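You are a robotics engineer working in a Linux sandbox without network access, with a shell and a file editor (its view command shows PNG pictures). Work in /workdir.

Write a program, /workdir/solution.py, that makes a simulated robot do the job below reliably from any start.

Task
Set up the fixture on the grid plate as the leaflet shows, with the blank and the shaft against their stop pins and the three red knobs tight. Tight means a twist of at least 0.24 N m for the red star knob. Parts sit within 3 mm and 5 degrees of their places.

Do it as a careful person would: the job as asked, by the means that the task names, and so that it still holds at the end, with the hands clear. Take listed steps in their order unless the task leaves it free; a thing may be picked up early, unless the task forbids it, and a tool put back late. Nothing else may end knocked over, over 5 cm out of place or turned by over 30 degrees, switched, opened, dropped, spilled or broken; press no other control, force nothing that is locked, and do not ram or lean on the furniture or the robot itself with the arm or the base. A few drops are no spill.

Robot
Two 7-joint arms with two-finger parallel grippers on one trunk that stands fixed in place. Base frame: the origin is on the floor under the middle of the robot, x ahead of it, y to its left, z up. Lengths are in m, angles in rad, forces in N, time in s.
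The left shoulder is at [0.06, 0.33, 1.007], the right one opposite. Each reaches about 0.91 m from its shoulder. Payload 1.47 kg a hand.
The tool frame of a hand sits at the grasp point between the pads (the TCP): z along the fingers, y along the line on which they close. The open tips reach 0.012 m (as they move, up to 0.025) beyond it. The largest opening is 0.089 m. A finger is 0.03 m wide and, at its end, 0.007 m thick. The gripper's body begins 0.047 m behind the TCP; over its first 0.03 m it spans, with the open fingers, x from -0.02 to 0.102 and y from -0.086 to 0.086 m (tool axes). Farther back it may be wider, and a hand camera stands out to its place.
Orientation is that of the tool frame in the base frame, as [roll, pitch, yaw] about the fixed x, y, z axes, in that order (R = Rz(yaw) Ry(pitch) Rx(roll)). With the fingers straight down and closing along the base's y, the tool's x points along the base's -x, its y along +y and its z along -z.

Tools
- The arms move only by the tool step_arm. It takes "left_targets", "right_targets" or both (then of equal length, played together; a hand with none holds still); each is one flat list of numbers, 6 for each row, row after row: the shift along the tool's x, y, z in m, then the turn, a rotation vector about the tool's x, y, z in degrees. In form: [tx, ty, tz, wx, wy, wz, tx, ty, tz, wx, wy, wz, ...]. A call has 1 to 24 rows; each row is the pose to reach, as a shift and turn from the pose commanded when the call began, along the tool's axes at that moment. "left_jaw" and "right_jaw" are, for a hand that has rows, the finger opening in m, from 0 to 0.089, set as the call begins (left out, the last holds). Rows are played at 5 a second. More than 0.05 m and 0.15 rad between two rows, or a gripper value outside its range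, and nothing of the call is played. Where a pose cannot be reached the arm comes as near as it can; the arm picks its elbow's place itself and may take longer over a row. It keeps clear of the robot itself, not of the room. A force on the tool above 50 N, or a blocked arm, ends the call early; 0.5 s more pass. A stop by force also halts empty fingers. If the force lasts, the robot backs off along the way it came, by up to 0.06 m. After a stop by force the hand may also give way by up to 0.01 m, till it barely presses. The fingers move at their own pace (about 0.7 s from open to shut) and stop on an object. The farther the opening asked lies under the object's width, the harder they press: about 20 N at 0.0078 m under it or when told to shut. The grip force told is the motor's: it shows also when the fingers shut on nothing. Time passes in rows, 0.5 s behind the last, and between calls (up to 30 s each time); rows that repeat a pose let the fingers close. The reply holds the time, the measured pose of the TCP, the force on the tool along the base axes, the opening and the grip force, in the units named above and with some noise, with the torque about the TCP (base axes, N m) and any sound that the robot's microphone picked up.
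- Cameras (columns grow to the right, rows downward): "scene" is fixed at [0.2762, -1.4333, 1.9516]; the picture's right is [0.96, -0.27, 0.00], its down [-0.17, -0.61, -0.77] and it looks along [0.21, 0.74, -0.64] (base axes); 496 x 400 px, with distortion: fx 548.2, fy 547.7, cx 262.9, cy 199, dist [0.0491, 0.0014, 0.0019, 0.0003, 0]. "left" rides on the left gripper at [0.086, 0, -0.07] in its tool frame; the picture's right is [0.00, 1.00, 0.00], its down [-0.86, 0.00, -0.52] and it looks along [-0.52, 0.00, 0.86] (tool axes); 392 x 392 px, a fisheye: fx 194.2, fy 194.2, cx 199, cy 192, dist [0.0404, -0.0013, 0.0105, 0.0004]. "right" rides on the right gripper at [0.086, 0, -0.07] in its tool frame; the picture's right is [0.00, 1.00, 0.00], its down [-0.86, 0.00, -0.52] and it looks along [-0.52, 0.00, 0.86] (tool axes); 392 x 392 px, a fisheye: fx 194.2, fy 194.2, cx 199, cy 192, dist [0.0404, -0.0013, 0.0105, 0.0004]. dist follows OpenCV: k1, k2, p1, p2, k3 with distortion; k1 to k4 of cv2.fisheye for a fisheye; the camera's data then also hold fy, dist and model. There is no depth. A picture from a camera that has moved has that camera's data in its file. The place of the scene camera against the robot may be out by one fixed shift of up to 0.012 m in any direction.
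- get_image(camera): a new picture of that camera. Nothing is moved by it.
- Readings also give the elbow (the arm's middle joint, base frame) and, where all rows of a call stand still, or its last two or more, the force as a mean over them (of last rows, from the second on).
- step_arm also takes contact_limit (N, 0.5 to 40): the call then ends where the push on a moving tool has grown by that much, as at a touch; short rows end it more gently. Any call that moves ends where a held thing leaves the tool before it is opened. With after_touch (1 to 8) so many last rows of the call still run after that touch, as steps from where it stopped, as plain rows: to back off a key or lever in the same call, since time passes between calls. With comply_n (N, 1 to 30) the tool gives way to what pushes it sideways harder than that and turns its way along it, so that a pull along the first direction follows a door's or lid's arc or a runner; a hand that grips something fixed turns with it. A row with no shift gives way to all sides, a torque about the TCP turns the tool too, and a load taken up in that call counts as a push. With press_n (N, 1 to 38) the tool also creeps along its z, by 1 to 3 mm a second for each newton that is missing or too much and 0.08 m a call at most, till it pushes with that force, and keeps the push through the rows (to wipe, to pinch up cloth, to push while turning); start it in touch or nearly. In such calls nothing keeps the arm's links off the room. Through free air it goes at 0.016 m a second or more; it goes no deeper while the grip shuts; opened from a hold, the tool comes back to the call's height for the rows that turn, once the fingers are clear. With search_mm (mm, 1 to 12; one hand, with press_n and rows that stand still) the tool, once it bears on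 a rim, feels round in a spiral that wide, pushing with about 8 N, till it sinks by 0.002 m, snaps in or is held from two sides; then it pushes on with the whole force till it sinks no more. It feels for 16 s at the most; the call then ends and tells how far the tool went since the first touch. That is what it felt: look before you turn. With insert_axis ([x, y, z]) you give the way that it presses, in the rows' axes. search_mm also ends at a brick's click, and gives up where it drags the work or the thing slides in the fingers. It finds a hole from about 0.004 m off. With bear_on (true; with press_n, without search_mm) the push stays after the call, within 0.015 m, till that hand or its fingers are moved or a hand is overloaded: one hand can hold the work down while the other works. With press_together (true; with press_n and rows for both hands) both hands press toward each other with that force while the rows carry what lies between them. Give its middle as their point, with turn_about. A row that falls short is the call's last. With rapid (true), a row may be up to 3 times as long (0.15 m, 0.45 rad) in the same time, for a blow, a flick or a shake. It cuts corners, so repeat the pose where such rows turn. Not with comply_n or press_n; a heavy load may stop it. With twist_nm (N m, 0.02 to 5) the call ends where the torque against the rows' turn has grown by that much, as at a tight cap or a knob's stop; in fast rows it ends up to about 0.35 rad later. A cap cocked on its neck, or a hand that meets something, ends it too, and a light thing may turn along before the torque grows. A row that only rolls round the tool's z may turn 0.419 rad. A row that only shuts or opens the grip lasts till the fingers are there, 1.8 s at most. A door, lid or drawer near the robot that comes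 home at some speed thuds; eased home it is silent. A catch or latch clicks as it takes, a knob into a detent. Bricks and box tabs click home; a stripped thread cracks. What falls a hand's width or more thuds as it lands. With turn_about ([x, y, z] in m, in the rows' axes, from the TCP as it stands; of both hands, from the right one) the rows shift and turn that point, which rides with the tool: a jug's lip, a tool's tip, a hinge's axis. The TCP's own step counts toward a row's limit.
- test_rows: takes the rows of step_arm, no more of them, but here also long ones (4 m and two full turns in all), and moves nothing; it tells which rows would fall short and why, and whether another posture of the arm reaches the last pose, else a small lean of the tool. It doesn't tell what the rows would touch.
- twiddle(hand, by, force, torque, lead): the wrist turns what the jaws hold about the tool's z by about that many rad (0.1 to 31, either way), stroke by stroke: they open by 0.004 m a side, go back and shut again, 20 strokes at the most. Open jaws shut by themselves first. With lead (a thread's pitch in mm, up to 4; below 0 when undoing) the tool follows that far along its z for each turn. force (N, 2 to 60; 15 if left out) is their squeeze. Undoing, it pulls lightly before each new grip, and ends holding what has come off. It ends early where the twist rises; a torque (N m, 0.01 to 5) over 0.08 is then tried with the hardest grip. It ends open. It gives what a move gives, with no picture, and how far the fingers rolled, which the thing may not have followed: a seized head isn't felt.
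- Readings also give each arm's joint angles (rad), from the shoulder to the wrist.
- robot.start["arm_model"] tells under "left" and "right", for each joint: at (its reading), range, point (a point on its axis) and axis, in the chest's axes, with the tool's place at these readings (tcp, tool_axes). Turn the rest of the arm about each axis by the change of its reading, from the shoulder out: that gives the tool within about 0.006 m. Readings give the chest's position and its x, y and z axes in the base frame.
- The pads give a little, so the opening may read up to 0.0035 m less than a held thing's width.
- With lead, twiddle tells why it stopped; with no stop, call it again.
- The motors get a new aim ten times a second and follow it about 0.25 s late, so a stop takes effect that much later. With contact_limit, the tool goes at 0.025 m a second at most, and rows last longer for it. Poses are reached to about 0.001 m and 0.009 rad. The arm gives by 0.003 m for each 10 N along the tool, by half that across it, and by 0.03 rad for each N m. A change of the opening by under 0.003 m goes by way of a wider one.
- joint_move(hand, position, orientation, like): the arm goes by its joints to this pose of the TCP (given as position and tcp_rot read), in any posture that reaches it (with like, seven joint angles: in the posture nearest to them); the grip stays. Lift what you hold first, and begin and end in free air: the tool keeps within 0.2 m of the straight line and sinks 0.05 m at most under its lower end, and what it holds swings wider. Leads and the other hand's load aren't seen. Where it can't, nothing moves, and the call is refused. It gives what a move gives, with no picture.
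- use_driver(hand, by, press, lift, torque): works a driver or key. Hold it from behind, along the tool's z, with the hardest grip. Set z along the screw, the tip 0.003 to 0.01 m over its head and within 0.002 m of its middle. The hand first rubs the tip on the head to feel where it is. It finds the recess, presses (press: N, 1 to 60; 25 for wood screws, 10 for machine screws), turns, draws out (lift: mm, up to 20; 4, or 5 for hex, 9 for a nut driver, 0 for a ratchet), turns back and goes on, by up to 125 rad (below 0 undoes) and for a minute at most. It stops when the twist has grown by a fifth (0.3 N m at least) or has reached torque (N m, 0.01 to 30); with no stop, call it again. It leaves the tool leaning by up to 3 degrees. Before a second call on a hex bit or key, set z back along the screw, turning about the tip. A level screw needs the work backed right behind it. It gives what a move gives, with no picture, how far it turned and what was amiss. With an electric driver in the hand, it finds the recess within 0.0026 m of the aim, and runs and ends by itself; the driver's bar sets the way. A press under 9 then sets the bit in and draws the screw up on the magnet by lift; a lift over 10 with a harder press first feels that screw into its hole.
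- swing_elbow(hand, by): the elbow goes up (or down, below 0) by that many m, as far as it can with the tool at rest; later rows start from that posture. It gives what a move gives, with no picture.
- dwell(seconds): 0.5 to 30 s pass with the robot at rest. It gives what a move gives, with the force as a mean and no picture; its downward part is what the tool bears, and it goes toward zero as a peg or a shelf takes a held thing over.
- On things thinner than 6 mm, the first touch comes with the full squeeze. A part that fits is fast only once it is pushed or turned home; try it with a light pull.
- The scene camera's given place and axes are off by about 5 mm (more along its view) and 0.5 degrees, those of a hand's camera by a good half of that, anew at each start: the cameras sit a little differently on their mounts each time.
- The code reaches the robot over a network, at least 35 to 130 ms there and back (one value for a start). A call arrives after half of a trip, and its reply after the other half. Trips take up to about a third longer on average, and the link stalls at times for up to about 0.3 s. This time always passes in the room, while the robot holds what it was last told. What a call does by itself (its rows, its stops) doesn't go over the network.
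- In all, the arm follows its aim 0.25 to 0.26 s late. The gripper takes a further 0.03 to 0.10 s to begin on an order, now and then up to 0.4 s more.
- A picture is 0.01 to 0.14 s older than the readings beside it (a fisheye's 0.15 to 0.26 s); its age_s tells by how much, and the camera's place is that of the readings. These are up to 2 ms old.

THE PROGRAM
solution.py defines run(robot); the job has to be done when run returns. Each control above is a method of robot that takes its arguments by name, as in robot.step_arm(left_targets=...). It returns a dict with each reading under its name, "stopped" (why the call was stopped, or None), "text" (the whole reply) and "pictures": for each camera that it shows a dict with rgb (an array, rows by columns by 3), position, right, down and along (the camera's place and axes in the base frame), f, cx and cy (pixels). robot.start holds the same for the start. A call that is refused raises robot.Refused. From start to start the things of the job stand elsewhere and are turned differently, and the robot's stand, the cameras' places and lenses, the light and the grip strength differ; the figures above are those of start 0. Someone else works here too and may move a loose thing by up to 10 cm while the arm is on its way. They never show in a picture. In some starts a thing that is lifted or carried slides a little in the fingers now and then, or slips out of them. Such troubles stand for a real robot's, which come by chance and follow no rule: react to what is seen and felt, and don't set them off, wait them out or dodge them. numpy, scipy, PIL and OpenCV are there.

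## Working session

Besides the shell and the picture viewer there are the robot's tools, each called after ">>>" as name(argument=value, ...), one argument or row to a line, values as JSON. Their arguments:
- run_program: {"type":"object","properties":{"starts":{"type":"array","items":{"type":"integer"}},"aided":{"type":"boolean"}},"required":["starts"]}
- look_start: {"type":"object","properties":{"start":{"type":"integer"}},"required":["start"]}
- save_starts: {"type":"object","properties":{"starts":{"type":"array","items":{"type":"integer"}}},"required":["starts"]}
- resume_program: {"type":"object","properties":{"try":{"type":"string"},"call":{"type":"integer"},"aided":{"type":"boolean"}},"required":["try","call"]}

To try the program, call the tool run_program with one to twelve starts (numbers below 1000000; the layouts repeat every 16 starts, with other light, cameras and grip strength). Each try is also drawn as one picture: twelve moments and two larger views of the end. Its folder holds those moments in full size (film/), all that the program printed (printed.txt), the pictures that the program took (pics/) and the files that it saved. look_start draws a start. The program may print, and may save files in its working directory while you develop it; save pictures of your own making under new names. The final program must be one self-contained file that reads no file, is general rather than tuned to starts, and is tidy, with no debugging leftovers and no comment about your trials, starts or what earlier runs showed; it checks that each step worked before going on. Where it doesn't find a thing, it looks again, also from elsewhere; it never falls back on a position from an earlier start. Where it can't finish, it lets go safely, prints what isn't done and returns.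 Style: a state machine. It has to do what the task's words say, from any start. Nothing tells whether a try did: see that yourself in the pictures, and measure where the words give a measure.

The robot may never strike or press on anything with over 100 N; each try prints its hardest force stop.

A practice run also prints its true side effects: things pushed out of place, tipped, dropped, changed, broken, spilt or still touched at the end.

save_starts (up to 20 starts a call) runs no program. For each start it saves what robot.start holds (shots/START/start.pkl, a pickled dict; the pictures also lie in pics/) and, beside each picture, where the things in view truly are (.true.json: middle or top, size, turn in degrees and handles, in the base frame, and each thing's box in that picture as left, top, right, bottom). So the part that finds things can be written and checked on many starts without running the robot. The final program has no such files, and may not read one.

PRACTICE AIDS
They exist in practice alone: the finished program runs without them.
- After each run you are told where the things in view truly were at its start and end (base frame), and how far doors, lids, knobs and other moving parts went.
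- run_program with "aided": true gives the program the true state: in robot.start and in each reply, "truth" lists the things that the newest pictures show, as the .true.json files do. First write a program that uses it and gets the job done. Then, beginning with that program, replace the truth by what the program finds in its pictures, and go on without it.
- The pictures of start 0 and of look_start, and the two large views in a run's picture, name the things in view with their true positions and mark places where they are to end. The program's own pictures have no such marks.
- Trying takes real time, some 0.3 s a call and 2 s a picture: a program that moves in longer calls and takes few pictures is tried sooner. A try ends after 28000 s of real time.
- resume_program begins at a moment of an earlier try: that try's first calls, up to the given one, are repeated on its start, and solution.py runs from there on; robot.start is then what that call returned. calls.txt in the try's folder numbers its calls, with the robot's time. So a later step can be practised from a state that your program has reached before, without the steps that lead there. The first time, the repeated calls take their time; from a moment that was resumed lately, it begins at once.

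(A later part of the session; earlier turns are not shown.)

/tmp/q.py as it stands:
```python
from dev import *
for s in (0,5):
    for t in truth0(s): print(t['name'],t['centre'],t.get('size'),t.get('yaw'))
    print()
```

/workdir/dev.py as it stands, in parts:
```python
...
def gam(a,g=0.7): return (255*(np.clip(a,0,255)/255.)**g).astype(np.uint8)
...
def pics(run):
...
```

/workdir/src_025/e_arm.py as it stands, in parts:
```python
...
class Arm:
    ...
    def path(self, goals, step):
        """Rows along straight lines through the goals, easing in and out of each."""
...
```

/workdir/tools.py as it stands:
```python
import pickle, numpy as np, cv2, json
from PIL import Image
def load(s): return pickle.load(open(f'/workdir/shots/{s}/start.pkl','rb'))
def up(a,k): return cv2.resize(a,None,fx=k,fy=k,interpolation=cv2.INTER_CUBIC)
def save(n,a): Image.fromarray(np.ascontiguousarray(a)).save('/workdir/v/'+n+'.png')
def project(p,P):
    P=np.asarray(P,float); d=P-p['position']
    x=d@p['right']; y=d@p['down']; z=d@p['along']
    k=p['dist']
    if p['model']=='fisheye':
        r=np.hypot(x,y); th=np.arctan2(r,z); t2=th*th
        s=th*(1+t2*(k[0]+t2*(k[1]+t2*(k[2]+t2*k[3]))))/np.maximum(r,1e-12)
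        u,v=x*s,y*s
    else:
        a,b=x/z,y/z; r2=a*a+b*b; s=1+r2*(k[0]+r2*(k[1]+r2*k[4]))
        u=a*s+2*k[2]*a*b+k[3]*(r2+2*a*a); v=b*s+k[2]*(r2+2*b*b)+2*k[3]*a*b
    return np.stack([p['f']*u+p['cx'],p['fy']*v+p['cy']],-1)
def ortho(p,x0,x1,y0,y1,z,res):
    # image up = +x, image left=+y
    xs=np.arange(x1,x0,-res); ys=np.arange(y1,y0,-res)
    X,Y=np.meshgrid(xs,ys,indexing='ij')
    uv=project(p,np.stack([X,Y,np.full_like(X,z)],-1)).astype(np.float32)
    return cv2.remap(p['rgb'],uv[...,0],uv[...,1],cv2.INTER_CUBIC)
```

>>> run_program(
  starts=[112,113,114,115,116,117,118,119,120,121,122,123],
)

```text
start 112: the program ran to its end; ended at 2113 s after 1180 calls; force stops 0; side effects: none; picture: runs/025_start112/film.png
truly, at the start (base frame, m): red-banded rest pad middle [0.566, 0.334, 0.76], turned -94.0 degrees; red-banded rest pad middle [0.563, 0.283, 0.76], turned -94.0 degrees; red-banded rest pad middle [0.559, 0.232, 0.76], turned -94.0 degrees; blue-banded stop pin middle [0.556, 0.181, 0.768], turned -94.0 degrees; blue-banded stop pin middle [0.553, 0.13, 0.768], turned -94.0 degrees; blue-banded stop pin middle [0.624, 0.33, 0.768], turned -94.0 degrees; blue-banded stop pin middle [0.621, 0.279, 0.768], turned -94.0 degrees; yellow-banded heel post middle [0.617, 0.228, 0.778], turned -94.0 degrees; yellow-banded heel post middle [0.614, 0.177, 0.778], turned -94.0 degrees; yellow-banded heel post middle [0.611, 0.126, 0.778], turned -94.0 degrees; black vee block middle [0.681, 0.284, 0.768], turned -94.0 degrees; black vee block middle [0.673, 0.164, 0.768], turned -94.0 degrees; square aluminium blank middle [0.86, -0.346, 0.758], turned -105.0 degrees; turned aluminium shaft middle [0.815, -0.484, 0.763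], turned -65.0 degrees; steel strap clamp middle [0.59, -0.328, 0.746], turned -96.0 degrees; steel strap clamp middle [0.558, -0.233, 0.746], turned -72.0 degrees
truly, at the end (base frame, m): red-banded rest pad middle [0.72, -0.02, 0.762], turned -81.0 degrees; blue-banded stop pin middle [0.811, -0.11, 0.77], turned -124.0 degrees; blue-banded stop pin middle [0.781, -0.02, 0.771], turned -79.0 degrees; blue-banded stop pin middle [0.69, 0.04, 0.77], turned -167.0 degrees; blue-banded stop pin middle [0.75, 0.041, 0.771], turned -169.0 degrees; yellow-banded heel post middle [0.63, 0.01, 0.78], turned -100.0 degrees; yellow-banded heel post middle [0.81, 0.01, 0.78], turned -76.0 degrees; yellow-banded heel post middle [0.72, -0.17, 0.78], turned -49.0 degrees; black vee block middle [0.75, -0.11, 0.77], turned -90.0 degrees; black vee block middle [0.69, -0.11, 0.77], turned -90.0 degrees; square aluminium blank middle [0.723, 0.005, 0.792], turned -89.0 degrees; turned aluminium shaft middle [0.734, -0.11, 0.795], turned -90.0 degrees; steel strap clamp middle [0.719, -0.142, 0.816], turned -90.0 degrees; steel strap clamp middle [0.782, 0.009, 0.816], turned 2.0 degrees; steel strap clamp middle [0.659, 0.011, 0.816], turned 180.0 degrees; red star knob middle [0.72, -0.14, 0.833], turned -11.0 degrees
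556 carry block it slipped out of the fingers
653 insert block it does not go home
891 pick clamp the fingers did not close on it
left 0 [] twists [[0.31, 0.33], [0.31, 0.32], [0.34, 0.33]]

start 113: the program ran to its end; ended at 1938 s after 1014 calls; force stops 0; side effects: none; picture: runs/025_start113/film.png
truly, at the start (base frame, m): red-banded rest pad middle [0.572, 0.358, 0.76], turned -74.0 degrees; red-banded rest pad middle [0.586, 0.309, 0.76], turned -74.0 degrees; red-banded rest pad middle [0.6, 0.26, 0.76], turned -74.0 degrees; blue-banded stop pin middle [0.614, 0.211, 0.768], turned -74.0 degrees; blue-banded stop pin middle [0.628, 0.162, 0.768], turned -74.0 degrees; blue-banded stop pin middle [0.627, 0.374, 0.768], turned -74.0 degrees; blue-banded stop pin middle [0.642, 0.325, 0.768], turned -74.0 degrees; yellow-banded heel post middle [0.656, 0.276, 0.778], turned -74.0 degrees; yellow-banded heel post middle [0.67, 0.227, 0.778], turned -74.0 degrees; yellow-banded heel post middle [0.684, 0.178, 0.778], turned -74.0 degrees; black vee block middle [0.697, 0.35, 0.768], turned -74.0 degrees; black vee block middle [0.73, 0.235, 0.768], turned -74.0 degrees; square aluminium blank middle [0.814, -0.283, 0.758], turned -91.0 degrees; turned aluminium shaft middle [0.744, -0.516, 0.763], turned -121.0 degrees; steel strap clamp middle [0.555, -0.204, 0.746], turned -104.0 degrees; steel strap clamp middle [0.627, -0.319, 0.746], turned -122.0 degrees
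truly, at the end (base frame, m): red-banded rest pad middle [0.72, -0.02, 0.762], turned -60.0 degrees; blue-banded stop pin middle [0.81, -0.11, 0.77], turned -101.0 degrees; blue-banded stop pin middle [0.781, -0.02, 0.77], turned -36.0 degrees; blue-banded stop pin middle [0.75, 0.041, 0.771], turned -146.0 degrees; blue-banded stop pin middle [0.69, 0.04, 0.77], turned -143.0 degrees; yellow-banded heel post middle [0.81, 0.01, 0.78], turned -70.0 degrees; yellow-banded heel post middle [0.63, 0.01, 0.78], turned -80.0 degrees; yellow-banded heel post middle [0.72, -0.17, 0.78], turned -30.0 degrees; black vee block middle [0.75, -0.11, 0.77], turned -90.0 degrees; black vee block middle [0.69, -0.11, 0.77], turned -90.0 degrees; square aluminium blank middle [0.722, 0.005, 0.792], turned -89.0 degrees; turned aluminium shaft middle [0.733, -0.11, 0.795], turned -90.0 degrees; steel strap clamp middle [0.783, 0.01, 0.816], turned 1.0 degrees; steel strap clamp middle [0.72, -0.143, 0.816], turned -89.0 degrees; steel strap clamp middle [0.658, 0.011, 0.816], turned 180.0 degrees; red star knob middle [0.72, -0.14, 0.833], turned -55.0 degrees
left 0 [] twists [[0.33, 0.41], [0.4, 0.32], [0.34, 0.33]]

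start 114: the program ran to its end; ended at 1899 s after 1056 calls; force stops 0; side effects: none; picture: runs/025_start114/film.png
truly, at the start (base frame, m): red-banded rest pad middle [0.607, 0.324, 0.76], turned -68.0 degrees; red-banded rest pad middle [0.626, 0.277, 0.76], turned -68.0 degrees; red-banded rest pad middle [0.645, 0.229, 0.76], turned -68.0 degrees; blue-banded stop pin middle [0.663, 0.182, 0.768], turned -68.0 degrees; blue-banded stop pin middle [0.682, 0.135, 0.768], turned -68.0 degrees; blue-banded stop pin middle [0.661, 0.346, 0.768], turned -68.0 degrees; blue-banded stop pin middle [0.679, 0.298, 0.768], turned -68.0 degrees; yellow-banded heel post middle [0.698, 0.251, 0.778], turned -68.0 degrees; yellow-banded heel post middle [0.717, 0.203, 0.778], turned -68.0 degrees; yellow-banded heel post middle [0.736, 0.156, 0.778], turned -68.0 degrees; black vee block middle [0.732, 0.329, 0.768], turned -68.0 degrees; black vee block middle [0.776, 0.217, 0.768], turned -68.0 degrees; square aluminium blank middle [0.833, -0.274, 0.758], turned -72.0 degrees; turned aluminium shaft middle [0.785, -0.483, 0.763], turned -94.0 degrees; steel strap clamp middle [0.574, -0.336, 0.746], turned -107.0 degrees; steel strap clamp middle [0.637, -0.338, 0.746], turned -92.0 degrees
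truly, at the end (base frame, m): red-banded rest pad middle [0.75, 0.01, 0.762], turned -80.0 degrees; red-banded rest pad middle [0.69, 0.01, 0.762], turned -70.0 degrees; red-banded rest pad middle [0.72, -0.02, 0.762], turned -55.0 degrees; blue-banded stop pin middle [0.781, -0.02, 0.77], turned -37.0 degrees; blue-banded stop pin middle [0.81, -0.11, 0.77], turned -80.0 degrees; blue-banded stop pin middle [0.75, 0.04, 0.77], turned -145.0 degrees; blue-banded stop pin middle [0.69, 0.041, 0.77], turned -142.0 degrees; yellow-banded heel post middle [0.81, 0.01, 0.78], turned -60.0 degrees; yellow-banded heel post middle [0.63, 0.01, 0.78], turned -79.0 degrees; yellow-banded heel post middle [0.72, -0.17, 0.78], turned -30.0 degrees; black vee block middle [0.75, -0.11, 0.77], turned -90.0 degrees; black vee block middle [0.69, -0.11, 0.77], turned -90.0 degrees; square aluminium blank middle [0.723, 0.005, 0.792], turned -90.0 degrees; turned aluminium shaft middle [0.733, -0.11, 0.795], turned -90.0 degrees; steel strap clamp middle [0.72, -0.141, 0.816], turned -90.0 degrees; steel strap clamp middle [0.658, 0.011, 0.816], turned -179.0 degrees
570 carry block it slipped out of the fingers
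left 0 [] twists [[0.45, 0.34], [0.33, 0.32], [0.33, 0.33]]

start 115: the program ran to its end; ended at 2019 s after 1109 calls; force stops 0; side effects: none; picture: runs/025_start115/film.png
truly, at the start (base frame, m): red-banded rest pad middle [0.685, 0.346, 0.76], turned -110.0 degrees; red-banded rest pad middle [0.668, 0.298, 0.76], turned -110.0 degrees; red-banded rest pad middle [0.651, 0.25, 0.76], turned -110.0 degrees; blue-banded stop pin middle [0.634, 0.202, 0.768], turned -110.0 degrees; blue-banded stop pin middle [0.617, 0.154, 0.768], turned -110.0 degrees; blue-banded stop pin middle [0.74, 0.327, 0.768], turned -110.0 degrees; blue-banded stop pin middle [0.723, 0.279, 0.768], turned -110.0 degrees; yellow-banded heel post middle [0.706, 0.231, 0.778], turned -110.0 degrees; yellow-banded heel post middle [0.688, 0.183, 0.778], turned -110.0 degrees; yellow-banded heel post middle [0.671, 0.135, 0.778], turned -110.0 degrees; black vee block middle [0.782, 0.267, 0.768], turned -110.0 degrees; black vee block middle [0.742, 0.154, 0.768], turned -110.0 degrees; square aluminium blank middle [0.829, -0.346, 0.758], turned -81.0 degrees; turned aluminium shaft middle [0.76, -0.531, 0.763], turned -78.0 degrees; steel strap clamp middle [0.542, -0.277, 0.746], turned -95.0 degrees; steel strap clamp middle [0.652, -0.31, 0.746], turned -84.0 degrees
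truly, at the end (base frame, m): red-banded rest pad middle [0.72, -0.02, 0.762], turned -130.0 degrees; blue-banded stop pin middle [0.78, -0.02, 0.77], turned -80.0 degrees; blue-banded stop pin middle [0.811, -0.11, 0.77], turned -129.0 degrees; blue-banded stop pin middle [0.75, 0.04, 0.77], turned -180.0 degrees; blue-banded stop pin middle [0.69, 0.04, 0.77], turned -170.0 degrees; yellow-banded heel post middle [0.81, 0.01, 0.78], turned -100.0 degrees; yellow-banded heel post middle [0.63, 0.01, 0.78], turned -120.0 degrees; yellow-banded heel post middle [0.72, -0.17, 0.78], turned -59.0 degrees; black vee block middle [0.69, -0.11, 0.77], turned -90.0 degrees; black vee block middle [0.75, -0.11, 0.77], turned -90.0 degrees; square aluminium blank middle [0.723, 0.004, 0.792], turned -90.0 degrees; turned aluminium shaft middle [0.733, -0.11, 0.795], turned -90.0 degrees; steel strap clamp middle [0.781, 0.01, 0.816], turned 1.0 degrees; steel strap clamp middle [0.658, 0.011, 0.816], turned 180.0 degrees; steel strap clamp middle [0.719, -0.142, 0.816], turned -90.0 degrees; red star knob middle [0.72, -0.14, 0.833], turned -26.0 degrees
872 pick clamp the fingers did not close on it
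left 0 [] twists [[0.33, 0.32], [0.35, 0.34], [0.36, 0.32]]

start 116: the program ran to its end; ended at 2087 s after 1111 calls; force stops 0; side effects: none; picture: runs/025_start116/film.png
truly, at the start (base frame, m): red-banded rest pad middle [0.611, 0.314, 0.76], turned -80.0 degrees; red-banded rest pad middle [0.619, 0.263, 0.76], turned -80.0 degrees; red-banded rest pad middle [0.628, 0.213, 0.76], turned -80.0 degrees; blue-banded stop pin middle [0.636, 0.163, 0.768], turned -80.0 degrees; blue-banded stop pin middle [0.645, 0.113, 0.768], turned -80.0 degrees; blue-banded stop pin middle [0.668, 0.323, 0.768], turned -80.0 degrees; blue-banded stop pin middle [0.676, 0.273, 0.768], turned -80.0 degrees; yellow-banded heel post middle [0.685, 0.223, 0.778], turned -80.0 degrees; yellow-banded heel post middle [0.693, 0.172, 0.778], turned -80.0 degrees; yellow-banded heel post middle [0.702, 0.122, 0.778], turned -80.0 degrees; black vee block middle [0.734, 0.292, 0.768], turned -80.0 degrees; black vee block middle [0.754, 0.174, 0.768], turned -80.0 degrees; square aluminium blank middle [0.804, -0.312, 0.758], turned -94.0 degrees; turned aluminium shaft middle [0.724, -0.506, 0.763], turned -65.0 degrees; steel strap clamp middle [0.558, -0.293, 0.746], turned -118.0 degrees; steel strap clamp middle [0.648, -0.286, 0.746], turned -81.0 degrees
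truly, at the end (base frame, m): red-banded rest pad middle [0.75, 0.01, 0.762], turned -90.0 degrees; red-banded rest pad middle [0.72, -0.02, 0.762], turned -49.0 degrees; blue-banded stop pin middle [0.81, -0.11, 0.77], turned -100.0 degrees; blue-banded stop pin middle [0.781, -0.02, 0.771], turned -56.0 degrees; blue-banded stop pin middle [0.75, 0.041, 0.771], turned -146.0 degrees; yellow-banded heel post middle [0.81, 0.01, 0.78], turned -73.0 degrees; yellow-banded heel post middle [0.63, 0.01, 0.78], turned -86.0 degrees; yellow-banded heel post middle [0.72, -0.17, 0.78], turned -31.0 degrees; black vee block middle [0.75, -0.11, 0.77], turned -90.0 degrees; black vee block middle [0.69, -0.11, 0.77], turned -90.0 degrees; square aluminium blank middle [0.723, 0.005, 0.792], turned -88.0 degrees; turned aluminium shaft middle [0.733, -0.11, 0.795], turned -90.0 degrees; steel strap clamp middle [0.72, -0.141, 0.816], turned -89.0 degrees; steel strap clamp middle [0.657, 0.01, 0.816], turned 180.0 degrees; steel strap clamp middle [0.782, 0.01, 0.816], turned 0.0 degrees; red star knob middle [0.72, -0.14, 0.833], turned -34.0 degrees
655 insert block it does not go home
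left 0 [] twists [[0.32, 0.32], [0.34, 0.34], [0.32, 0.31]]

start 117: the program ran to its end; ended at 1995 s after 1112 calls; force stops 0; side effects: none; picture: runs/025_start117/film.png
truly, at the start (base frame, m): red-banded rest pad middle [0.629, 0.39, 0.76], turned -89.0 degrees; red-banded rest pad middle [0.63, 0.339, 0.76], turned -89.0 degrees; red-banded rest pad middle [0.632, 0.288, 0.76], turned -89.0 degrees; blue-banded stop pin middle [0.633, 0.237, 0.768], turned -89.0 degrees; blue-banded stop pin middle [0.634, 0.186, 0.768], turned -89.0 degrees; blue-banded stop pin middle [0.687, 0.391, 0.768], turned -89.0 degrees; blue-banded stop pin middle [0.688, 0.34, 0.768], turned -89.0 degrees; yellow-banded heel post middle [0.689, 0.29, 0.778], turned -89.0 degrees; yellow-banded heel post middle [0.691, 0.239, 0.778], turned -89.0 degrees; yellow-banded heel post middle [0.692, 0.188, 0.778], turned -89.0 degrees; black vee block middle [0.748, 0.351, 0.768], turned -89.0 degrees; black vee block middle [0.751, 0.231, 0.768], turned -89.0 degrees; square aluminium blank middle [0.795, -0.301, 0.758], turned -102.0 degrees; turned aluminium shaft middle [0.736, -0.517, 0.763], turned -112.0 degrees; steel strap clamp middle [0.564, -0.295, 0.746], turned -76.0 degrees; steel strap clamp middle [0.614, -0.293, 0.746], turned -89.0 degrees
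truly, at the end (base frame, m): red-banded rest pad middle [0.72, -0.02, 0.762], turned -99.0 degrees; blue-banded stop pin middle [0.781, -0.02, 0.771], turned -56.0 degrees; blue-banded stop pin middle [0.811, -0.11, 0.77], turned -109.0 degrees; blue-banded stop pin middle [0.69, 0.041, 0.77], turned 169.0 degrees; blue-banded stop pin middle [0.75, 0.041, 0.77], turned -169.0 degrees; yellow-banded heel post middle [0.63, 0.01, 0.78], turned -101.0 degrees; yellow-banded heel post middle [0.81, 0.01, 0.78], turned -78.0 degrees; yellow-banded heel post middle [0.72, -0.17, 0.78], turned -46.0 degrees; black vee block middle [0.75, -0.11, 0.77], turned -90.0 degrees; black vee block middle [0.69, -0.11, 0.77], turned -90.0 degrees; square aluminium blank middle [0.723, 0.005, 0.792], turned -90.0 degrees; turned aluminium shaft middle [0.733, -0.11, 0.795], turned -90.0 degrees; steel strap clamp middle [0.782, 0.01, 0.816], turned 1.0 degrees; steel strap clamp middle [0.658, 0.011, 0.816], turned -180.0 degrees; steel strap clamp middle [0.719, -0.141, 0.816], turned -88.0 degrees; red star knob middle [0.78, 0.01, 0.833], turned -54.0 degrees
766 check blank it does not sit in its place
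839 check blank it does not sit in its place
left 0 [] twists [[0.33, 0.35], [0.34, 0.42], [0.31, 0.35]]

start 118: the program ran to its end; ended at 1882 s after 1038 calls; force stops 0; side effects: none; picture: runs/025_start118/film.png
truly, at the start (base frame, m): red-banded rest pad middle [0.578, 0.305, 0.76], turned -63.0 degrees; red-banded rest pad middle [0.6, 0.259, 0.76], turned -63.0 degrees; red-banded rest pad middle [0.623, 0.213, 0.76], turned -63.0 degrees; blue-banded stop pin middle [0.646, 0.168, 0.768], turned -63.0 degrees; blue-banded stop pin middle [0.669, 0.122, 0.768], turned -63.0 degrees; blue-banded stop pin middle [0.629, 0.331, 0.768], turned -63.0 degrees; blue-banded stop pin middle [0.652, 0.285, 0.768], turned -63.0 degrees; yellow-banded heel post middle [0.675, 0.239, 0.778], turned -63.0 degrees; yellow-banded heel post middle [0.698, 0.194, 0.778], turned -63.0 degrees; yellow-banded heel post middle [0.721, 0.148, 0.778], turned -63.0 degrees; black vee block middle [0.702, 0.32, 0.768], turned -63.0 degrees; black vee block middle [0.756, 0.213, 0.768], turned -63.0 degrees; square aluminium blank middle [0.876, -0.327, 0.758], turned -115.0 degrees; turned aluminium shaft middle [0.814, -0.489, 0.763], turned -97.0 degrees; steel strap clamp middle [0.544, -0.313, 0.746], turned -101.0 degrees; steel strap clamp middle [0.656, -0.316, 0.746], turned -92.0 degrees
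truly, at the end (base frame, m): red-banded rest pad middle [0.75, 0.01, 0.762], turned -70.0 degrees; red-banded rest pad middle [0.69, 0.01, 0.762], turned -70.0 degrees; red-banded rest pad middle [0.72, -0.02, 0.762], turned -51.0 degrees; blue-banded stop pin middle [0.781, -0.02, 0.771], turned -34.0 degrees; blue-banded stop pin middle [0.81, -0.11, 0.77], turned -80.0 degrees; blue-banded stop pin middle [0.69, 0.041, 0.77], turned -128.0 degrees; blue-banded stop pin middle [0.75, 0.041, 0.771], turned -125.0 degrees; yellow-banded heel post middle [0.81, 0.01, 0.78], turned -60.0 degrees; yellow-banded heel post middle [0.63, 0.01, 0.78], turned -69.0 degrees; yellow-banded heel post middle [0.72, -0.17, 0.78], turned -20.0 degrees; black vee block middle [0.75, -0.11, 0.77], turned -90.0 degrees; black vee block middle [0.69, -0.11, 0.77], turned -90.0 degrees; square aluminium blank middle [0.723, 0.005, 0.792], turned -90.0 degrees; turned aluminium shaft middle [0.733, -0.11, 0.795], turned -90.0 degrees; steel strap clamp middle [0.72, -0.142, 0.816], turned -90.0 degrees; steel strap clamp middle [0.658, 0.011, 0.816], turned -178.0 degrees
left 0 [] twists [[0.38, 0.32], [0.32, 0.31], [0.36, 0.31]]

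start 119: the program ran to its end; ended at 2073 s after 1146 calls; force stops 0; side effects: none; picture: runs/025_start119/film.png
truly, at the start (base frame, m): red-banded rest pad middle [0.679, 0.4, 0.76], turned -100.0 degrees; red-banded rest pad middle [0.671, 0.349, 0.76], turned -100.0 degrees; red-banded rest pad middle [0.662, 0.299, 0.76], turned -100.0 degrees; blue-banded stop pin middle [0.653, 0.249, 0.768], turned -100.0 degrees; blue-banded stop pin middle [0.645, 0.199, 0.768], turned -100.0 degrees; blue-banded stop pin middle [0.736, 0.39, 0.768], turned -100.0 degrees; blue-banded stop pin middle [0.728, 0.34, 0.768], turned -100.0 degrees; yellow-banded heel post middle [0.719, 0.289, 0.778], turned -100.0 degrees; yellow-banded heel post middle [0.71, 0.239, 0.778], turned -100.0 degrees; yellow-banded heel post middle [0.702, 0.189, 0.778], turned -100.0 degrees; black vee block middle [0.788, 0.338, 0.768], turned -100.0 degrees; black vee block middle [0.768, 0.22, 0.768], turned -100.0 degrees; square aluminium blank middle [0.867, -0.338, 0.758], turned -84.0 degrees; turned aluminium shaft middle [0.736, -0.517, 0.763], turned -79.0 degrees; steel strap clamp middle [0.551, -0.283, 0.746], turned -101.0 degrees; steel strap clamp middle [0.626, -0.332, 0.746], turned -111.0 degrees
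truly, at the end (base frame, m): red-banded rest pad middle [0.72, -0.02, 0.762], turned -124.0 degrees; blue-banded stop pin middle [0.781, -0.02, 0.77], turned -79.0 degrees; blue-banded stop pin middle [0.81, -0.11, 0.77], turned -142.0 degrees; blue-banded stop pin middle [0.69, 0.04, 0.77], turned -169.0 degrees; blue-banded stop pin middle [0.75, 0.04, 0.77], turned -169.0 degrees; yellow-banded heel post middle [0.63, 0.01, 0.78], turned -120.0 degrees; yellow-banded heel post middle [0.81, 0.01, 0.78], turned -80.0 degrees; yellow-banded heel post middle [0.72, -0.17, 0.78], turned -60.0 degrees; black vee block middle [0.69, -0.11, 0.77], turned -90.0 degrees; black vee block middle [0.75, -0.11, 0.77], turned -90.0 degrees; square aluminium blank middle [0.723, 0.005, 0.792], turned -90.0 degrees; turned aluminium shaft middle [0.733, -0.11, 0.795], turned -90.0 degrees; steel strap clamp middle [0.782, 0.009, 0.816], turned -1.0 degrees; steel strap clamp middle [0.72, -0.141, 0.816], turned -89.0 degrees; steel strap clamp middle [0.659, 0.01, 0.816], turned -179.0 degrees; red star knob middle [0.66, 0.01, 0.833], turned 2.0 degrees
809 check blank it does not sit in its place
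left 0 [] twists [[0.36, 0.33], [0.32, 0.34], [0.32, 0.33]]

start 120: the program ran to its end; ended at 2098 s after 1124 calls; force stops 0; side effects: none; picture: runs/025_start120/film.png
truly, at the start (base frame, m): red-banded rest pad middle [0.569, 0.354, 0.76], turned -65.0 degrees; red-banded rest pad middle [0.59, 0.308, 0.76], turned -65.0 degrees; red-banded rest pad middle [0.612, 0.262, 0.76], turned -65.0 degrees; blue-banded stop pin middle [0.634, 0.216, 0.768], turned -65.0 degrees; blue-banded stop pin middle [0.655, 0.17, 0.768], turned -65.0 degrees; blue-banded stop pin middle [0.621, 0.379, 0.768], turned -65.0 degrees; blue-banded stop pin middle [0.643, 0.333, 0.768], turned -65.0 degrees; yellow-banded heel post middle [0.664, 0.287, 0.778], turned -65.0 degrees; yellow-banded heel post middle [0.686, 0.241, 0.778], turned -65.0 degrees; yellow-banded heel post middle [0.708, 0.195, 0.778], turned -65.0 degrees; black vee block middle [0.693, 0.367, 0.768], turned -65.0 degrees; black vee block middle [0.744, 0.258, 0.768], turned -65.0 degrees; square aluminium blank middle [0.845, -0.28, 0.758], turned -91.0 degrees; turned aluminium shaft middle [0.864, -0.4, 0.763], turned -59.0 degrees; steel strap clamp middle [0.561, -0.286, 0.746], turned -94.0 degrees; steel strap clamp middle [0.618, -0.31, 0.746], turned -87.0 degrees
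truly, at the end (base frame, m): red-banded rest pad middle [0.72, -0.02, 0.762], turned -55.0 degrees; blue-banded stop pin middle [0.781, -0.02, 0.77], turned -35.0 degrees; blue-banded stop pin middle [0.81, -0.11, 0.77], turned -80.0 degrees; blue-banded stop pin middle [0.75, 0.041, 0.77], turned -145.0 degrees; blue-banded stop pin middle [0.69, 0.041, 0.77], turned -143.0 degrees; yellow-banded heel post middle [0.81, 0.01, 0.78], turned -59.0 degrees; yellow-banded heel post middle [0.63, 0.01, 0.78], turned -77.0 degrees; yellow-banded heel post middle [0.72, -0.17, 0.78], turned -31.0 degrees; black vee block middle [0.75, -0.11, 0.77], turned -90.0 degrees; black vee block middle [0.69, -0.11, 0.77], turned -90.0 degrees; square aluminium blank middle [0.723, 0.005, 0.792], turned -90.0 degrees; turned aluminium shaft middle [0.733, -0.11, 0.795], turned -90.0 degrees; steel strap clamp middle [0.782, 0.009, 0.816], turned 1.0 degrees; steel strap clamp middle [0.719, -0.142, 0.816], turned -90.0 degrees; steel strap clamp middle [0.657, 0.011, 0.816], turned -179.0 degrees; red star knob middle [0.66, 0.01, 0.833], turned 31.0 degrees
864 pick clamp the fingers did not close on it
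left 0 [] twists [[0.36, 0.32], [0.32, 0.31], [0.35, 0.38]]

start 121: the program ran to its end; ended at 2113 s after 1149 calls; force stops 0; side effects: none; picture: runs/025_start121/film.png
truly, at the start (base frame, m): red-banded rest pad middle [0.573, 0.313, 0.76], turned -75.0 degrees; red-banded rest pad middle [0.586, 0.264, 0.76], turned -75.0 degrees; red-banded rest pad middle [0.599, 0.215, 0.76], turned -75.0 degrees; blue-banded stop pin middle [0.612, 0.165, 0.768], turned -75.0 degrees; blue-banded stop pin middle [0.626, 0.116, 0.768], turned -75.0 degrees; blue-banded stop pin middle [0.629, 0.328, 0.768], turned -75.0 degrees; blue-banded stop pin middle [0.642, 0.279, 0.768], turned -75.0 degrees; yellow-banded heel post middle [0.655, 0.23, 0.778], turned -75.0 degrees; yellow-banded heel post middle [0.668, 0.18, 0.778], turned -75.0 degrees; yellow-banded heel post middle [0.682, 0.131, 0.778], turned -75.0 degrees; black vee block middle [0.698, 0.303, 0.768], turned -75.0 degrees; black vee block middle [0.729, 0.187, 0.768], turned -75.0 degrees; square aluminium blank middle [0.846, -0.337, 0.758], turned -76.0 degrees; turned aluminium shaft middle [0.826, -0.515, 0.763], turned -73.0 degrees; steel strap clamp middle [0.579, -0.259, 0.746], turned -79.0 degrees; steel strap clamp middle [0.634, -0.289, 0.746], turned -92.0 degrees
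truly, at the end (base frame, m): red-banded rest pad middle [0.72, -0.02, 0.762], turned -60.0 degrees; blue-banded stop pin middle [0.81, -0.11, 0.77], turned -101.0 degrees; blue-banded stop pin middle [0.781, -0.02, 0.77], turned -36.0 degrees; blue-banded stop pin middle [0.69, 0.04, 0.77], turned -143.0 degrees; blue-banded stop pin middle [0.75, 0.041, 0.77], turned -143.0 degrees; yellow-banded heel post middle [0.63, 0.01, 0.78], turned -91.0 degrees; yellow-banded heel post middle [0.81, 0.01, 0.78], turned -61.0 degrees; yellow-banded heel post middle [0.72, -0.17, 0.78], turned -20.0 degrees; black vee block middle [0.75, -0.11, 0.77], turned -90.0 degrees; black vee block middle [0.69, -0.11, 0.77], turned -90.0 degrees; square aluminium blank middle [0.723, 0.005, 0.792], turned -90.0 degrees; turned aluminium shaft middle [0.732, -0.11, 0.795], turned -90.0 degrees; steel strap clamp middle [0.782, 0.01, 0.816], turned 0.0 degrees; steel strap clamp middle [0.657, 0.011, 0.816], turned 180.0 degrees; steel strap clamp middle [0.72, -0.142, 0.816], turned -90.0 degrees; red star knob middle [0.78, 0.01, 0.833], turned -9.0 degrees
785 pick clamp the fingers did not close on it
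1140 carry  knob it slipped out of the fingers
left 0 [] twists [[0.33, 0.37], [0.33, 0.34], [0.32, 0.33]]

start 122: the program ran to its end; ended at 2405 s after 1368 calls; force stops 0; side effects: none; picture: runs/025_start122/film.png
truly, at the start (base frame, m): red-banded rest pad middle [0.62, 0.357, 0.76], turned -74.0 degrees; red-banded rest pad middle [0.634, 0.308, 0.76], turned -74.0 degrees; red-banded rest pad middle [0.648, 0.259, 0.76], turned -74.0 degrees; blue-banded stop pin middle [0.662, 0.21, 0.768], turned -74.0 degrees; blue-banded stop pin middle [0.676, 0.161, 0.768], turned -74.0 degrees; blue-banded stop pin middle [0.676, 0.373, 0.768], turned -74.0 degrees; blue-banded stop pin middle [0.69, 0.324, 0.768], turned -74.0 degrees; yellow-banded heel post middle [0.704, 0.275, 0.778], turned -74.0 degrees; yellow-banded heel post middle [0.718, 0.226, 0.778], turned -74.0 degrees; yellow-banded heel post middle [0.732, 0.177, 0.778], turned -74.0 degrees; black vee block middle [0.745, 0.349, 0.768], turned -74.0 degrees; black vee block middle [0.778, 0.234, 0.768], turned -74.0 degrees; square aluminium blank middle [0.876, -0.316, 0.758], turned -73.0 degrees; turned aluminium shaft middle [0.758, -0.514, 0.763], turned -116.0 degrees; steel strap clamp middle [0.584, -0.293, 0.746], turned -92.0 degrees; steel strap clamp middle [0.652, -0.333, 0.746], turned -87.0 degrees
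truly, at the end (base frame, m): red-banded rest pad middle [0.72, -0.02, 0.762], turned -60.0 degrees; blue-banded stop pin middle [0.781, -0.02, 0.771], turned -56.0 degrees; blue-banded stop pin middle [0.811, -0.11, 0.77], turned -108.0 degrees; blue-banded stop pin middle [0.75, 0.041, 0.771], turned -146.0 degrees; blue-banded stop pin middle [0.69, 0.041, 0.77], turned -146.0 degrees; yellow-banded heel post middle [0.81, 0.01, 0.78], turned -70.0 degrees; yellow-banded heel post middle [0.63, 0.01, 0.78], turned -91.0 degrees; yellow-banded heel post middle [0.72, -0.17, 0.78], turned -36.0 degrees; black vee block middle [0.75, -0.11, 0.77], turned -90.0 degrees; black vee block middle [0.69, -0.11, 0.77], turned -90.0 degrees; square aluminium blank middle [0.723, 0.005, 0.792], turned -89.0 degrees; turned aluminium shaft middle [0.733, -0.11, 0.795], turned -90.0 degrees; steel strap clamp middle [0.72, -0.142, 0.816], turned -90.0 degrees; steel strap clamp middle [0.782, 0.011, 0.816], turned -3.0 degrees; steel strap clamp middle [0.658, 0.011, 0.816], turned -180.0 degrees; red star knob middle [0.78, 0.01, 0.833], turned -25.0 degrees
210 carry t pad it slipped out of the fingers
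963 check blank it does not sit in its place
1085 pick clamp the fingers do not hold it
1131 carry clamp it slipped out of the fingers
left 0 [] twists [[0.34, 0.33], [0.36, 0.33], [0.33, 0.35]]

start 123: the program ran to its end; ended at 1903 s after 1000 calls; force stops 0; side effects: none; picture: runs/025_start123/film.png
truly, at the start (base frame, m): red-banded rest pad middle [0.677, 0.349, 0.76], turned -102.0 degrees; red-banded rest pad middle [0.666, 0.299, 0.76], turned -102.0 degrees; red-banded rest pad middle [0.655, 0.249, 0.76], turned -102.0 degrees; blue-banded stop pin middle [0.645, 0.199, 0.768], turned -102.0 degrees; blue-banded stop pin middle [0.634, 0.149, 0.768], turned -102.0 degrees; blue-banded stop pin middle [0.734, 0.336, 0.768], turned -102.0 degrees; blue-banded stop pin middle [0.723, 0.287, 0.768], turned -102.0 degrees; yellow-banded heel post middle [0.712, 0.237, 0.778], turned -102.0 degrees; yellow-banded heel post middle [0.701, 0.187, 0.778], turned -102.0 degrees; yellow-banded heel post middle [0.69, 0.137, 0.778], turned -102.0 degrees; black vee block middle [0.783, 0.283, 0.768], turned -102.0 degrees; black vee block middle [0.758, 0.165, 0.768], turned -102.0 degrees; square aluminium blank middle [0.859, -0.337, 0.758], turned -70.0 degrees; turned aluminium shaft middle [0.846, -0.455, 0.763], turned -110.0 degrees; steel strap clamp middle [0.559, -0.271, 0.746], turned -69.0 degrees; steel strap clamp middle [0.633, -0.332, 0.746], turned -79.0 degrees
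truly, at the end (base frame, m): red-banded rest pad middle [0.72, -0.02, 0.762], turned -100.0 degrees; blue-banded stop pin middle [0.781, -0.02, 0.77], turned -71.0 degrees; blue-banded stop pin middle [0.811, -0.11, 0.77], turned -121.0 degrees; blue-banded stop pin middle [0.69, 0.04, 0.77], turned -169.0 degrees; blue-banded stop pin middle [0.75, 0.04, 0.77], turned -170.0 degrees; yellow-banded heel post middle [0.63, 0.01, 0.78], turned -110.0 degrees; yellow-banded heel post middle [0.81, 0.01, 0.78], turned -89.0 degrees; yellow-banded heel post middle [0.72, -0.17, 0.78], turned -48.0 degrees; black vee block middle [0.69, -0.11, 0.77], turned -90.0 degrees; black vee block middle [0.75, -0.11, 0.77], turned -90.0 degrees; square aluminium blank middle [0.723, 0.004, 0.792], turned -91.0 degrees; turned aluminium shaft middle [0.733, -0.11, 0.795], turned -90.0 degrees; steel strap clamp middle [0.782, 0.009, 0.816], turned 0.0 degrees; steel strap clamp middle [0.659, 0.011, 0.816], turned 180.0 degrees; steel strap clamp middle [0.719, -0.142, 0.816], turned -88.0 degrees; red star knob middle [0.66, 0.01, 0.833], turned 21.0 degrees
896 carry clamp it slipped out of the fingers
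left 0 [] twists [[0.35, 0.36], [0.34, 0.33], [0.33, 0.36]]
```

```bash
cd /workdir && ls runs/025_start112 runs/025_start112/film | head -40; grep -il "crack\|thud" runs/025*/log.txt; grep -ih "crack\|thud\|sound" runs/025*/log.txt | sed 's/.*\[\(.*\)\]$/\1/' | cut -c1-150 | sort | uniq -c | sort -rn | head -20; cat lg; cat lg2; cat sheet.py; cat q.py
```

```text
runs/025_start112:
calls.txt
film
film.png
log.txt
pics
pics00.pkl
pics01.pkl
pics02.pkl
printed.txt
solution.py

runs/025_start112/film:
00_0s.png
01_77s.png
02_132s.png
03_208s.png
04_338s.png
05_522s.png
06_714s.png
07_932s.png
08_1151s.png
09_1417s.png
10_1746s.png
11_2113s.png
#!/bin/bash
grep -v '^  #' /workdir/runs/$1*/log.txt | grep -v '^== \(choose\|appro\|pick\|carry\|insert\|release\|check\)' | cut -c1-200
#!/bin/bash
# lg2 RUN FROM TO : condensed log between two patterns
grep -v '^  #' /workdir/runs/$1*/log.txt | sed -n "/$2/,/$3/p" | grep -v '^== \(choose\|appro\|pick\|carry\|insert\|release\|check\|recover\|search\|accept\|set_down\|plan\)\|^offset\|^in hand' | sed 's/np.float64//g; s/truth - seen/T/; s/Trouble with the .*: /!! /' | cut -c1-150
import sys
from dev import *
run=sys.argv[1]; P=pics(run)
if len(sys.argv)==2: print([(i,p['tag']) for i,p in enumerate(P)]); sys.exit()
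crop=sys.argv[2]; idx=[int(a) for a in sys.argv[3:]]
f={'full':lambda a:a,'mid':lambda a:up(a[70:300,85:315],2),'near':lambda a:up(a[130:290,120:280],3)}[crop]
ims=[f(gam(P[i]['rgb'],0.65)).copy() for i in idx]
for im,i in zip(ims,idx): cv2.putText(im,f"{i} {P[i]['tag']}",(4,14),0,0.5,(255,255,0),1)
n=min(4,len(ims))
while len(ims)%n: ims.append(ims[0]*0)
save('a',np.vstack([np.hstack(ims[k:k+n]) for k in range(0,len(ims),n)]))
from dev import *
g=src('a_head','b_view','c_plate','d_parts'); globals().update(g)
import pickle,glob
def some(run,idx):
    out={}
    for c in sorted(set(i//50 for i in idx)):
        f=open(f'/workdir/runs/{run}/pics{c:02d}.pkl','rb'); k=50*c
        while True:
            try: p=pickle.load(f)
            except EOFError: break
            if k in idx: out[k]=p
            k+=1
    return [out[i] for i in idx]
if __name__=='__main__':
    P=some(sys.argv[1],list(map(int,sys.argv[2:])))
    save('a',np.hstack([up(gam(p['rgb']),2) for p in P]))
    for t in P[-1]['truth'] or []: print(t['name'],t['centre'],t.get('tilt'),t['yaw'])
```

View /workdir/runs/025_start112/film.png

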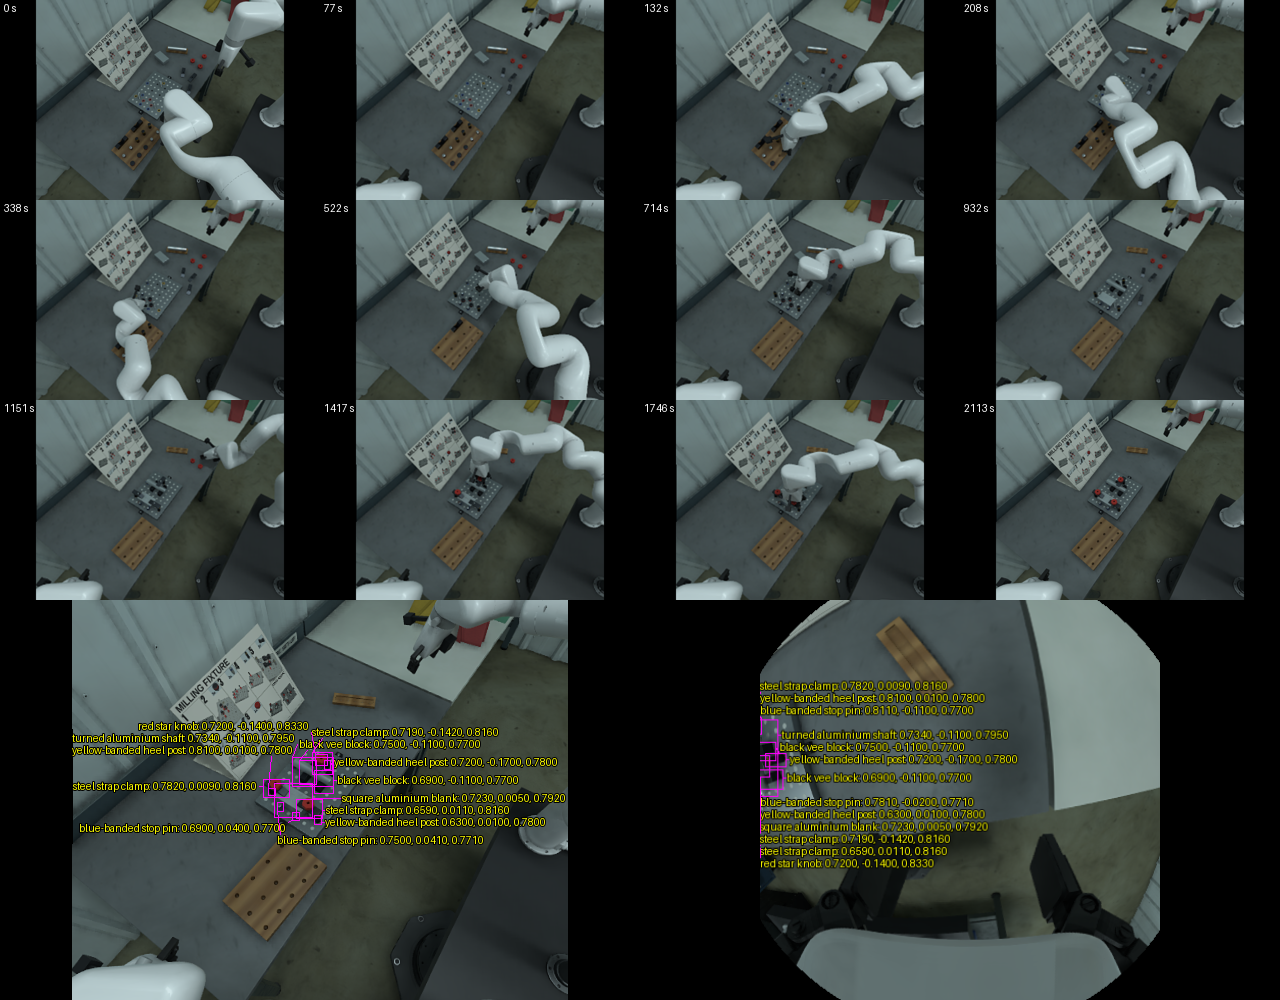

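```bash
cd /workdir && cat > endsheet.py <<'EOF'
import sys,glob,os
from dev import *
ims=[]
for d in sorted(glob.glob(f'runs/{sys.argv[1]}_*')):
    P=pics(os.path.basename(d))
    I=[p for p in P if p['tag'].startswith('inspect')]
    p=I[-7] if len(I)>=7 else P[-1]
    im=up(gam(p['rgb'],0.6)[60:300,70:330],1.6 if 0 else 1).copy(); im=cv2.resize(im,None,fx=1.5,fy=1.5,interpolation=cv2.INTER_CUBIC)
    cv2.putText(im,d.split('_')[-1],(4,14),0,0.5,(255,255,0),1); ims.append(im)
while len(ims)%4: ims.append(ims[0]*0)
save('a',np.vstack([np.hstack(ims[k:k+4]) for k in range(0,len(ims),4)]))
EOF
python3 endsheet.py 025; for s in 112 115 120 121; do echo "--- $s"; grep -v '^  #' runs/025_start$s/log.txt | grep -B8 -A14 'did not close' | cut -c1-170; done
```

```text
--- 112
offset blank [ 1.8284  1.0154 -0.7892] -0.2 0.5
== choose the blank at row 0, column 3
== plan the strap clamp at row 2, column 3
plan 1.59 slip_on left [-72.  35.   0.] [ 0. 35. -0.] 0.024 [ 0.5571 -0.2307  0.7399] [0.7798 0.0107 0.8099]
== approach the strap clamp at row 2, column 3
refit [-0.7398 -0.2102  0.    ] -0.2 0.67 0.78
== pick the strap clamp at row 2, column 3
width 0.0002 [ 0.3668 -0.597  -0.1128]
Trouble with the strap clamp at row 2, column 3: the fingers did not close on it.
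== recover the strap clamp at row 2, column 3
== search the strap clamp at row 2, column 3
maybe [ 0.5624 -0.1318  0.7459] 0.86 [0.84 0.89 0.  ]
close [(np.float64(0.8), 0, 0), (np.float64(0.8), 0, 0), (np.float64(0.76), 0, 3), (np.float64(0.76), 0, 3), (np.float64(0.74), 1, 0), (np.float64(0.69), 1, 8)] [0.76 0.8
maybe [ 0.6737 -0.2293  0.7739] 0.58 [0.44 0.93 0.  ]
FOUND strap clamp 0 [ 0.5626 -0.1318  0.7459] 111 0 0.8
offset strap clamp [-217.661 -141.83   -70.   ] -69.1 0.0
== choose the strap clamp at row 2, column 3
== plan the strap clamp at row 2, column 3
plan 1.6 slip_on left [-69.  35.  -0.] [ 0. 35. -0.] 0.024 [ 0.5626 -0.1318  0.7399] [0.7798 0.0107 0.8099]
== approach the strap clamp at row 2, column 3
refit [-0.1123 -0.4617  0.    ] 0.5 0.65 0.76
== pick the strap clamp at row 2, column 3
width 0.0239 [-0.266  -0.1056 -0.5128]
--- 115
== accept the strap clamp at row 0, column -2
== choose the strap clamp at row 0, column -2
== plan the strap clamp at row -2, column 3
plan 0.74 slip_on right [96. 15.  0.] [ 0. 15. -0.] 0.024 [ 0.6515 -0.3083  0.7401] [0.6599 0.0095 0.8101]
== approach the strap clamp at row -2, column 3
refit [0.1764 0.0093 0.    ] 0.5 0.68 0.81
== pick the strap clamp at row -2, column 3
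width 0.0002 [0.0013 0.0234 0.0286]
Trouble with the strap clamp at row -2, column 3: the fingers did not close on it.
== recover the strap clamp at row -2, column 3
== search the strap clamp at row -2, column 3
maybe [ 0.7037 -0.3089  0.7461] 0.93 [0.89 1.   0.  ]
close [(np.float64(0.87), 0, 0), (np.float64(0.87), 0, 0), (np.float64(0.82), 1, 0), (np.float64(0.82), 0, 2), (np.float64(0.82), 0, 2), (np.float64(0.7), 1, 8)] [0.81 0.
FOUND strap clamp 0 [ 0.7037 -0.3092  0.7461] 115 0 0.87
offset strap clamp [  43.4756 -318.7927  -70.    ] 114.5 0.0
== choose the strap clamp at row -2, column 3
== plan the strap clamp at row -2, column 3
plan 1.0 slip_on right [115.  15.  -0.] [ 0. 15. -0.] 0.024 [ 0.7037 -0.3092  0.7401] [0.6599 0.0095 0.8101]
== approach the strap clamp at row -2, column 3
refit [-0.0631  0.4054  0.    ] -0.3 0.72 0.83
== pick the strap clamp at row -2, column 3
width 0.0241 [-0.2217 -0.1205  0.3286]
== carry the strap clamp at row -2, column 3
--- 120
== accept the blank at row 0, column 3
== choose the blank at row 0, column 3
== plan the strap clamp at row 2, column 3
plan 1.92 slip_on left [-95.  45.   0.] [-0. 45.  0.] 0.024 [ 0.5608 -0.2835  0.7403] [0.7794 0.0102 0.8103]
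== approach the strap clamp at row 2, column 3
refit [ 0.596  -0.1091  0.    ] 1.0 0.63 0.78
== pick the strap clamp at row 2, column 3
width 0.0 [ 0.864  -0.2414  0.292 ]
Trouble with the strap clamp at row 2, column 3: the fingers did not close on it.
== recover the strap clamp at row 2, column 3
== search the strap clamp at row 2, column 3
maybe [ 0.5671 -0.2201  0.7463] 0.86 [0.78 0.99 0.  ]
close [(np.float64(0.78), 0, 0), (np.float64(0.78), 0, 0), (np.float64(0.75), 0, 5), (np.float64(0.75), 0, 5), (np.float64(0.71), 1, 10), (np.float64(0.7), 1, 0)] [0.66 0
maybe [ 0.641  -0.3204  0.7463] 0.52 [0.38 1.   0.  ]
FOUND strap clamp 0 [ 0.5671 -0.2204  0.7463] 85 0 0.78
offset strap clamp [-211.9417 -230.9376  -70.    ] -95.1 0.0
== choose the strap clamp at row 2, column 3
== plan the strap clamp at row 2, column 3
plan 1.78 slip_on left [-95.  30.   0.] [-0. 30.  0.] 0.024 [ 0.5671 -0.2204  0.7403] [0.7794 0.0102 0.8103]
== approach the strap clamp at row 2, column 3
refit [0.6182 0.0268 0.    ] 0.1 0.78 0.85
== pick the strap clamp at row 2, column 3
width 0.0238 [ 0.5232 -0.1714 -0.7616]
--- 121
== accept the blank at row 0, column 3
== choose the blank at row 0, column 3
== plan the strap clamp at row 2, column 3
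plan 1.62 slip_on left [-79.  35.  -0.] [-0. 35.  0.] 0.024 [ 0.5782 -0.2576  0.7399] [0.7796 0.01   0.8099]
== approach the strap clamp at row 2, column 3
refit [-0.8174 -0.0083  0.    ] -1.3 0.56 0.69
== pick the strap clamp at row 2, column 3
width 0.0 [ 0.2542  0.3168 -0.3978]
Trouble with the strap clamp at row 2, column 3: the fingers did not close on it.
== recover the strap clamp at row 2, column 3
== search the strap clamp at row 2, column 3
maybe [ 0.5981 -0.3146  0.7459] 0.81 [0.75 0.91 0.  ]
close [(np.float64(0.81), 0, 0), (np.float64(0.81), 0, 0), (np.float64(0.79), 0, 2), (np.float64(0.79), 0, 2), (np.float64(0.74), 1, 0), (np.float64(0.72), 1, 6)] [0.72 0
maybe [ 0.7062 -0.1641  0.8019] 0.57 [0.43 0.99 0.  ]
FOUND strap clamp 0 [ 0.5981 -0.3153  0.7459] 106 0 0.81
offset strap clamp [-181.2361 -325.4318  -70.    ] -74.4 0.0
== choose the strap clamp at row 2, column 3
== plan the strap clamp at row 2, column 3
plan 0.91 set_down right [16. 15.  0.] [15. 15.  0.] 0.076 [ 0.5981 -0.3153  0.7399] [ 0.5595 -0.0799  0.7399]
== approach the strap clamp at row 2, column 3
refit [-0.0564  0.5746  0.    ] -1.1 0.59 0.75
== pick the strap clamp at row 2, column 3
width 0.0761 [-0.1064  0.0323 -0.4444]
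```

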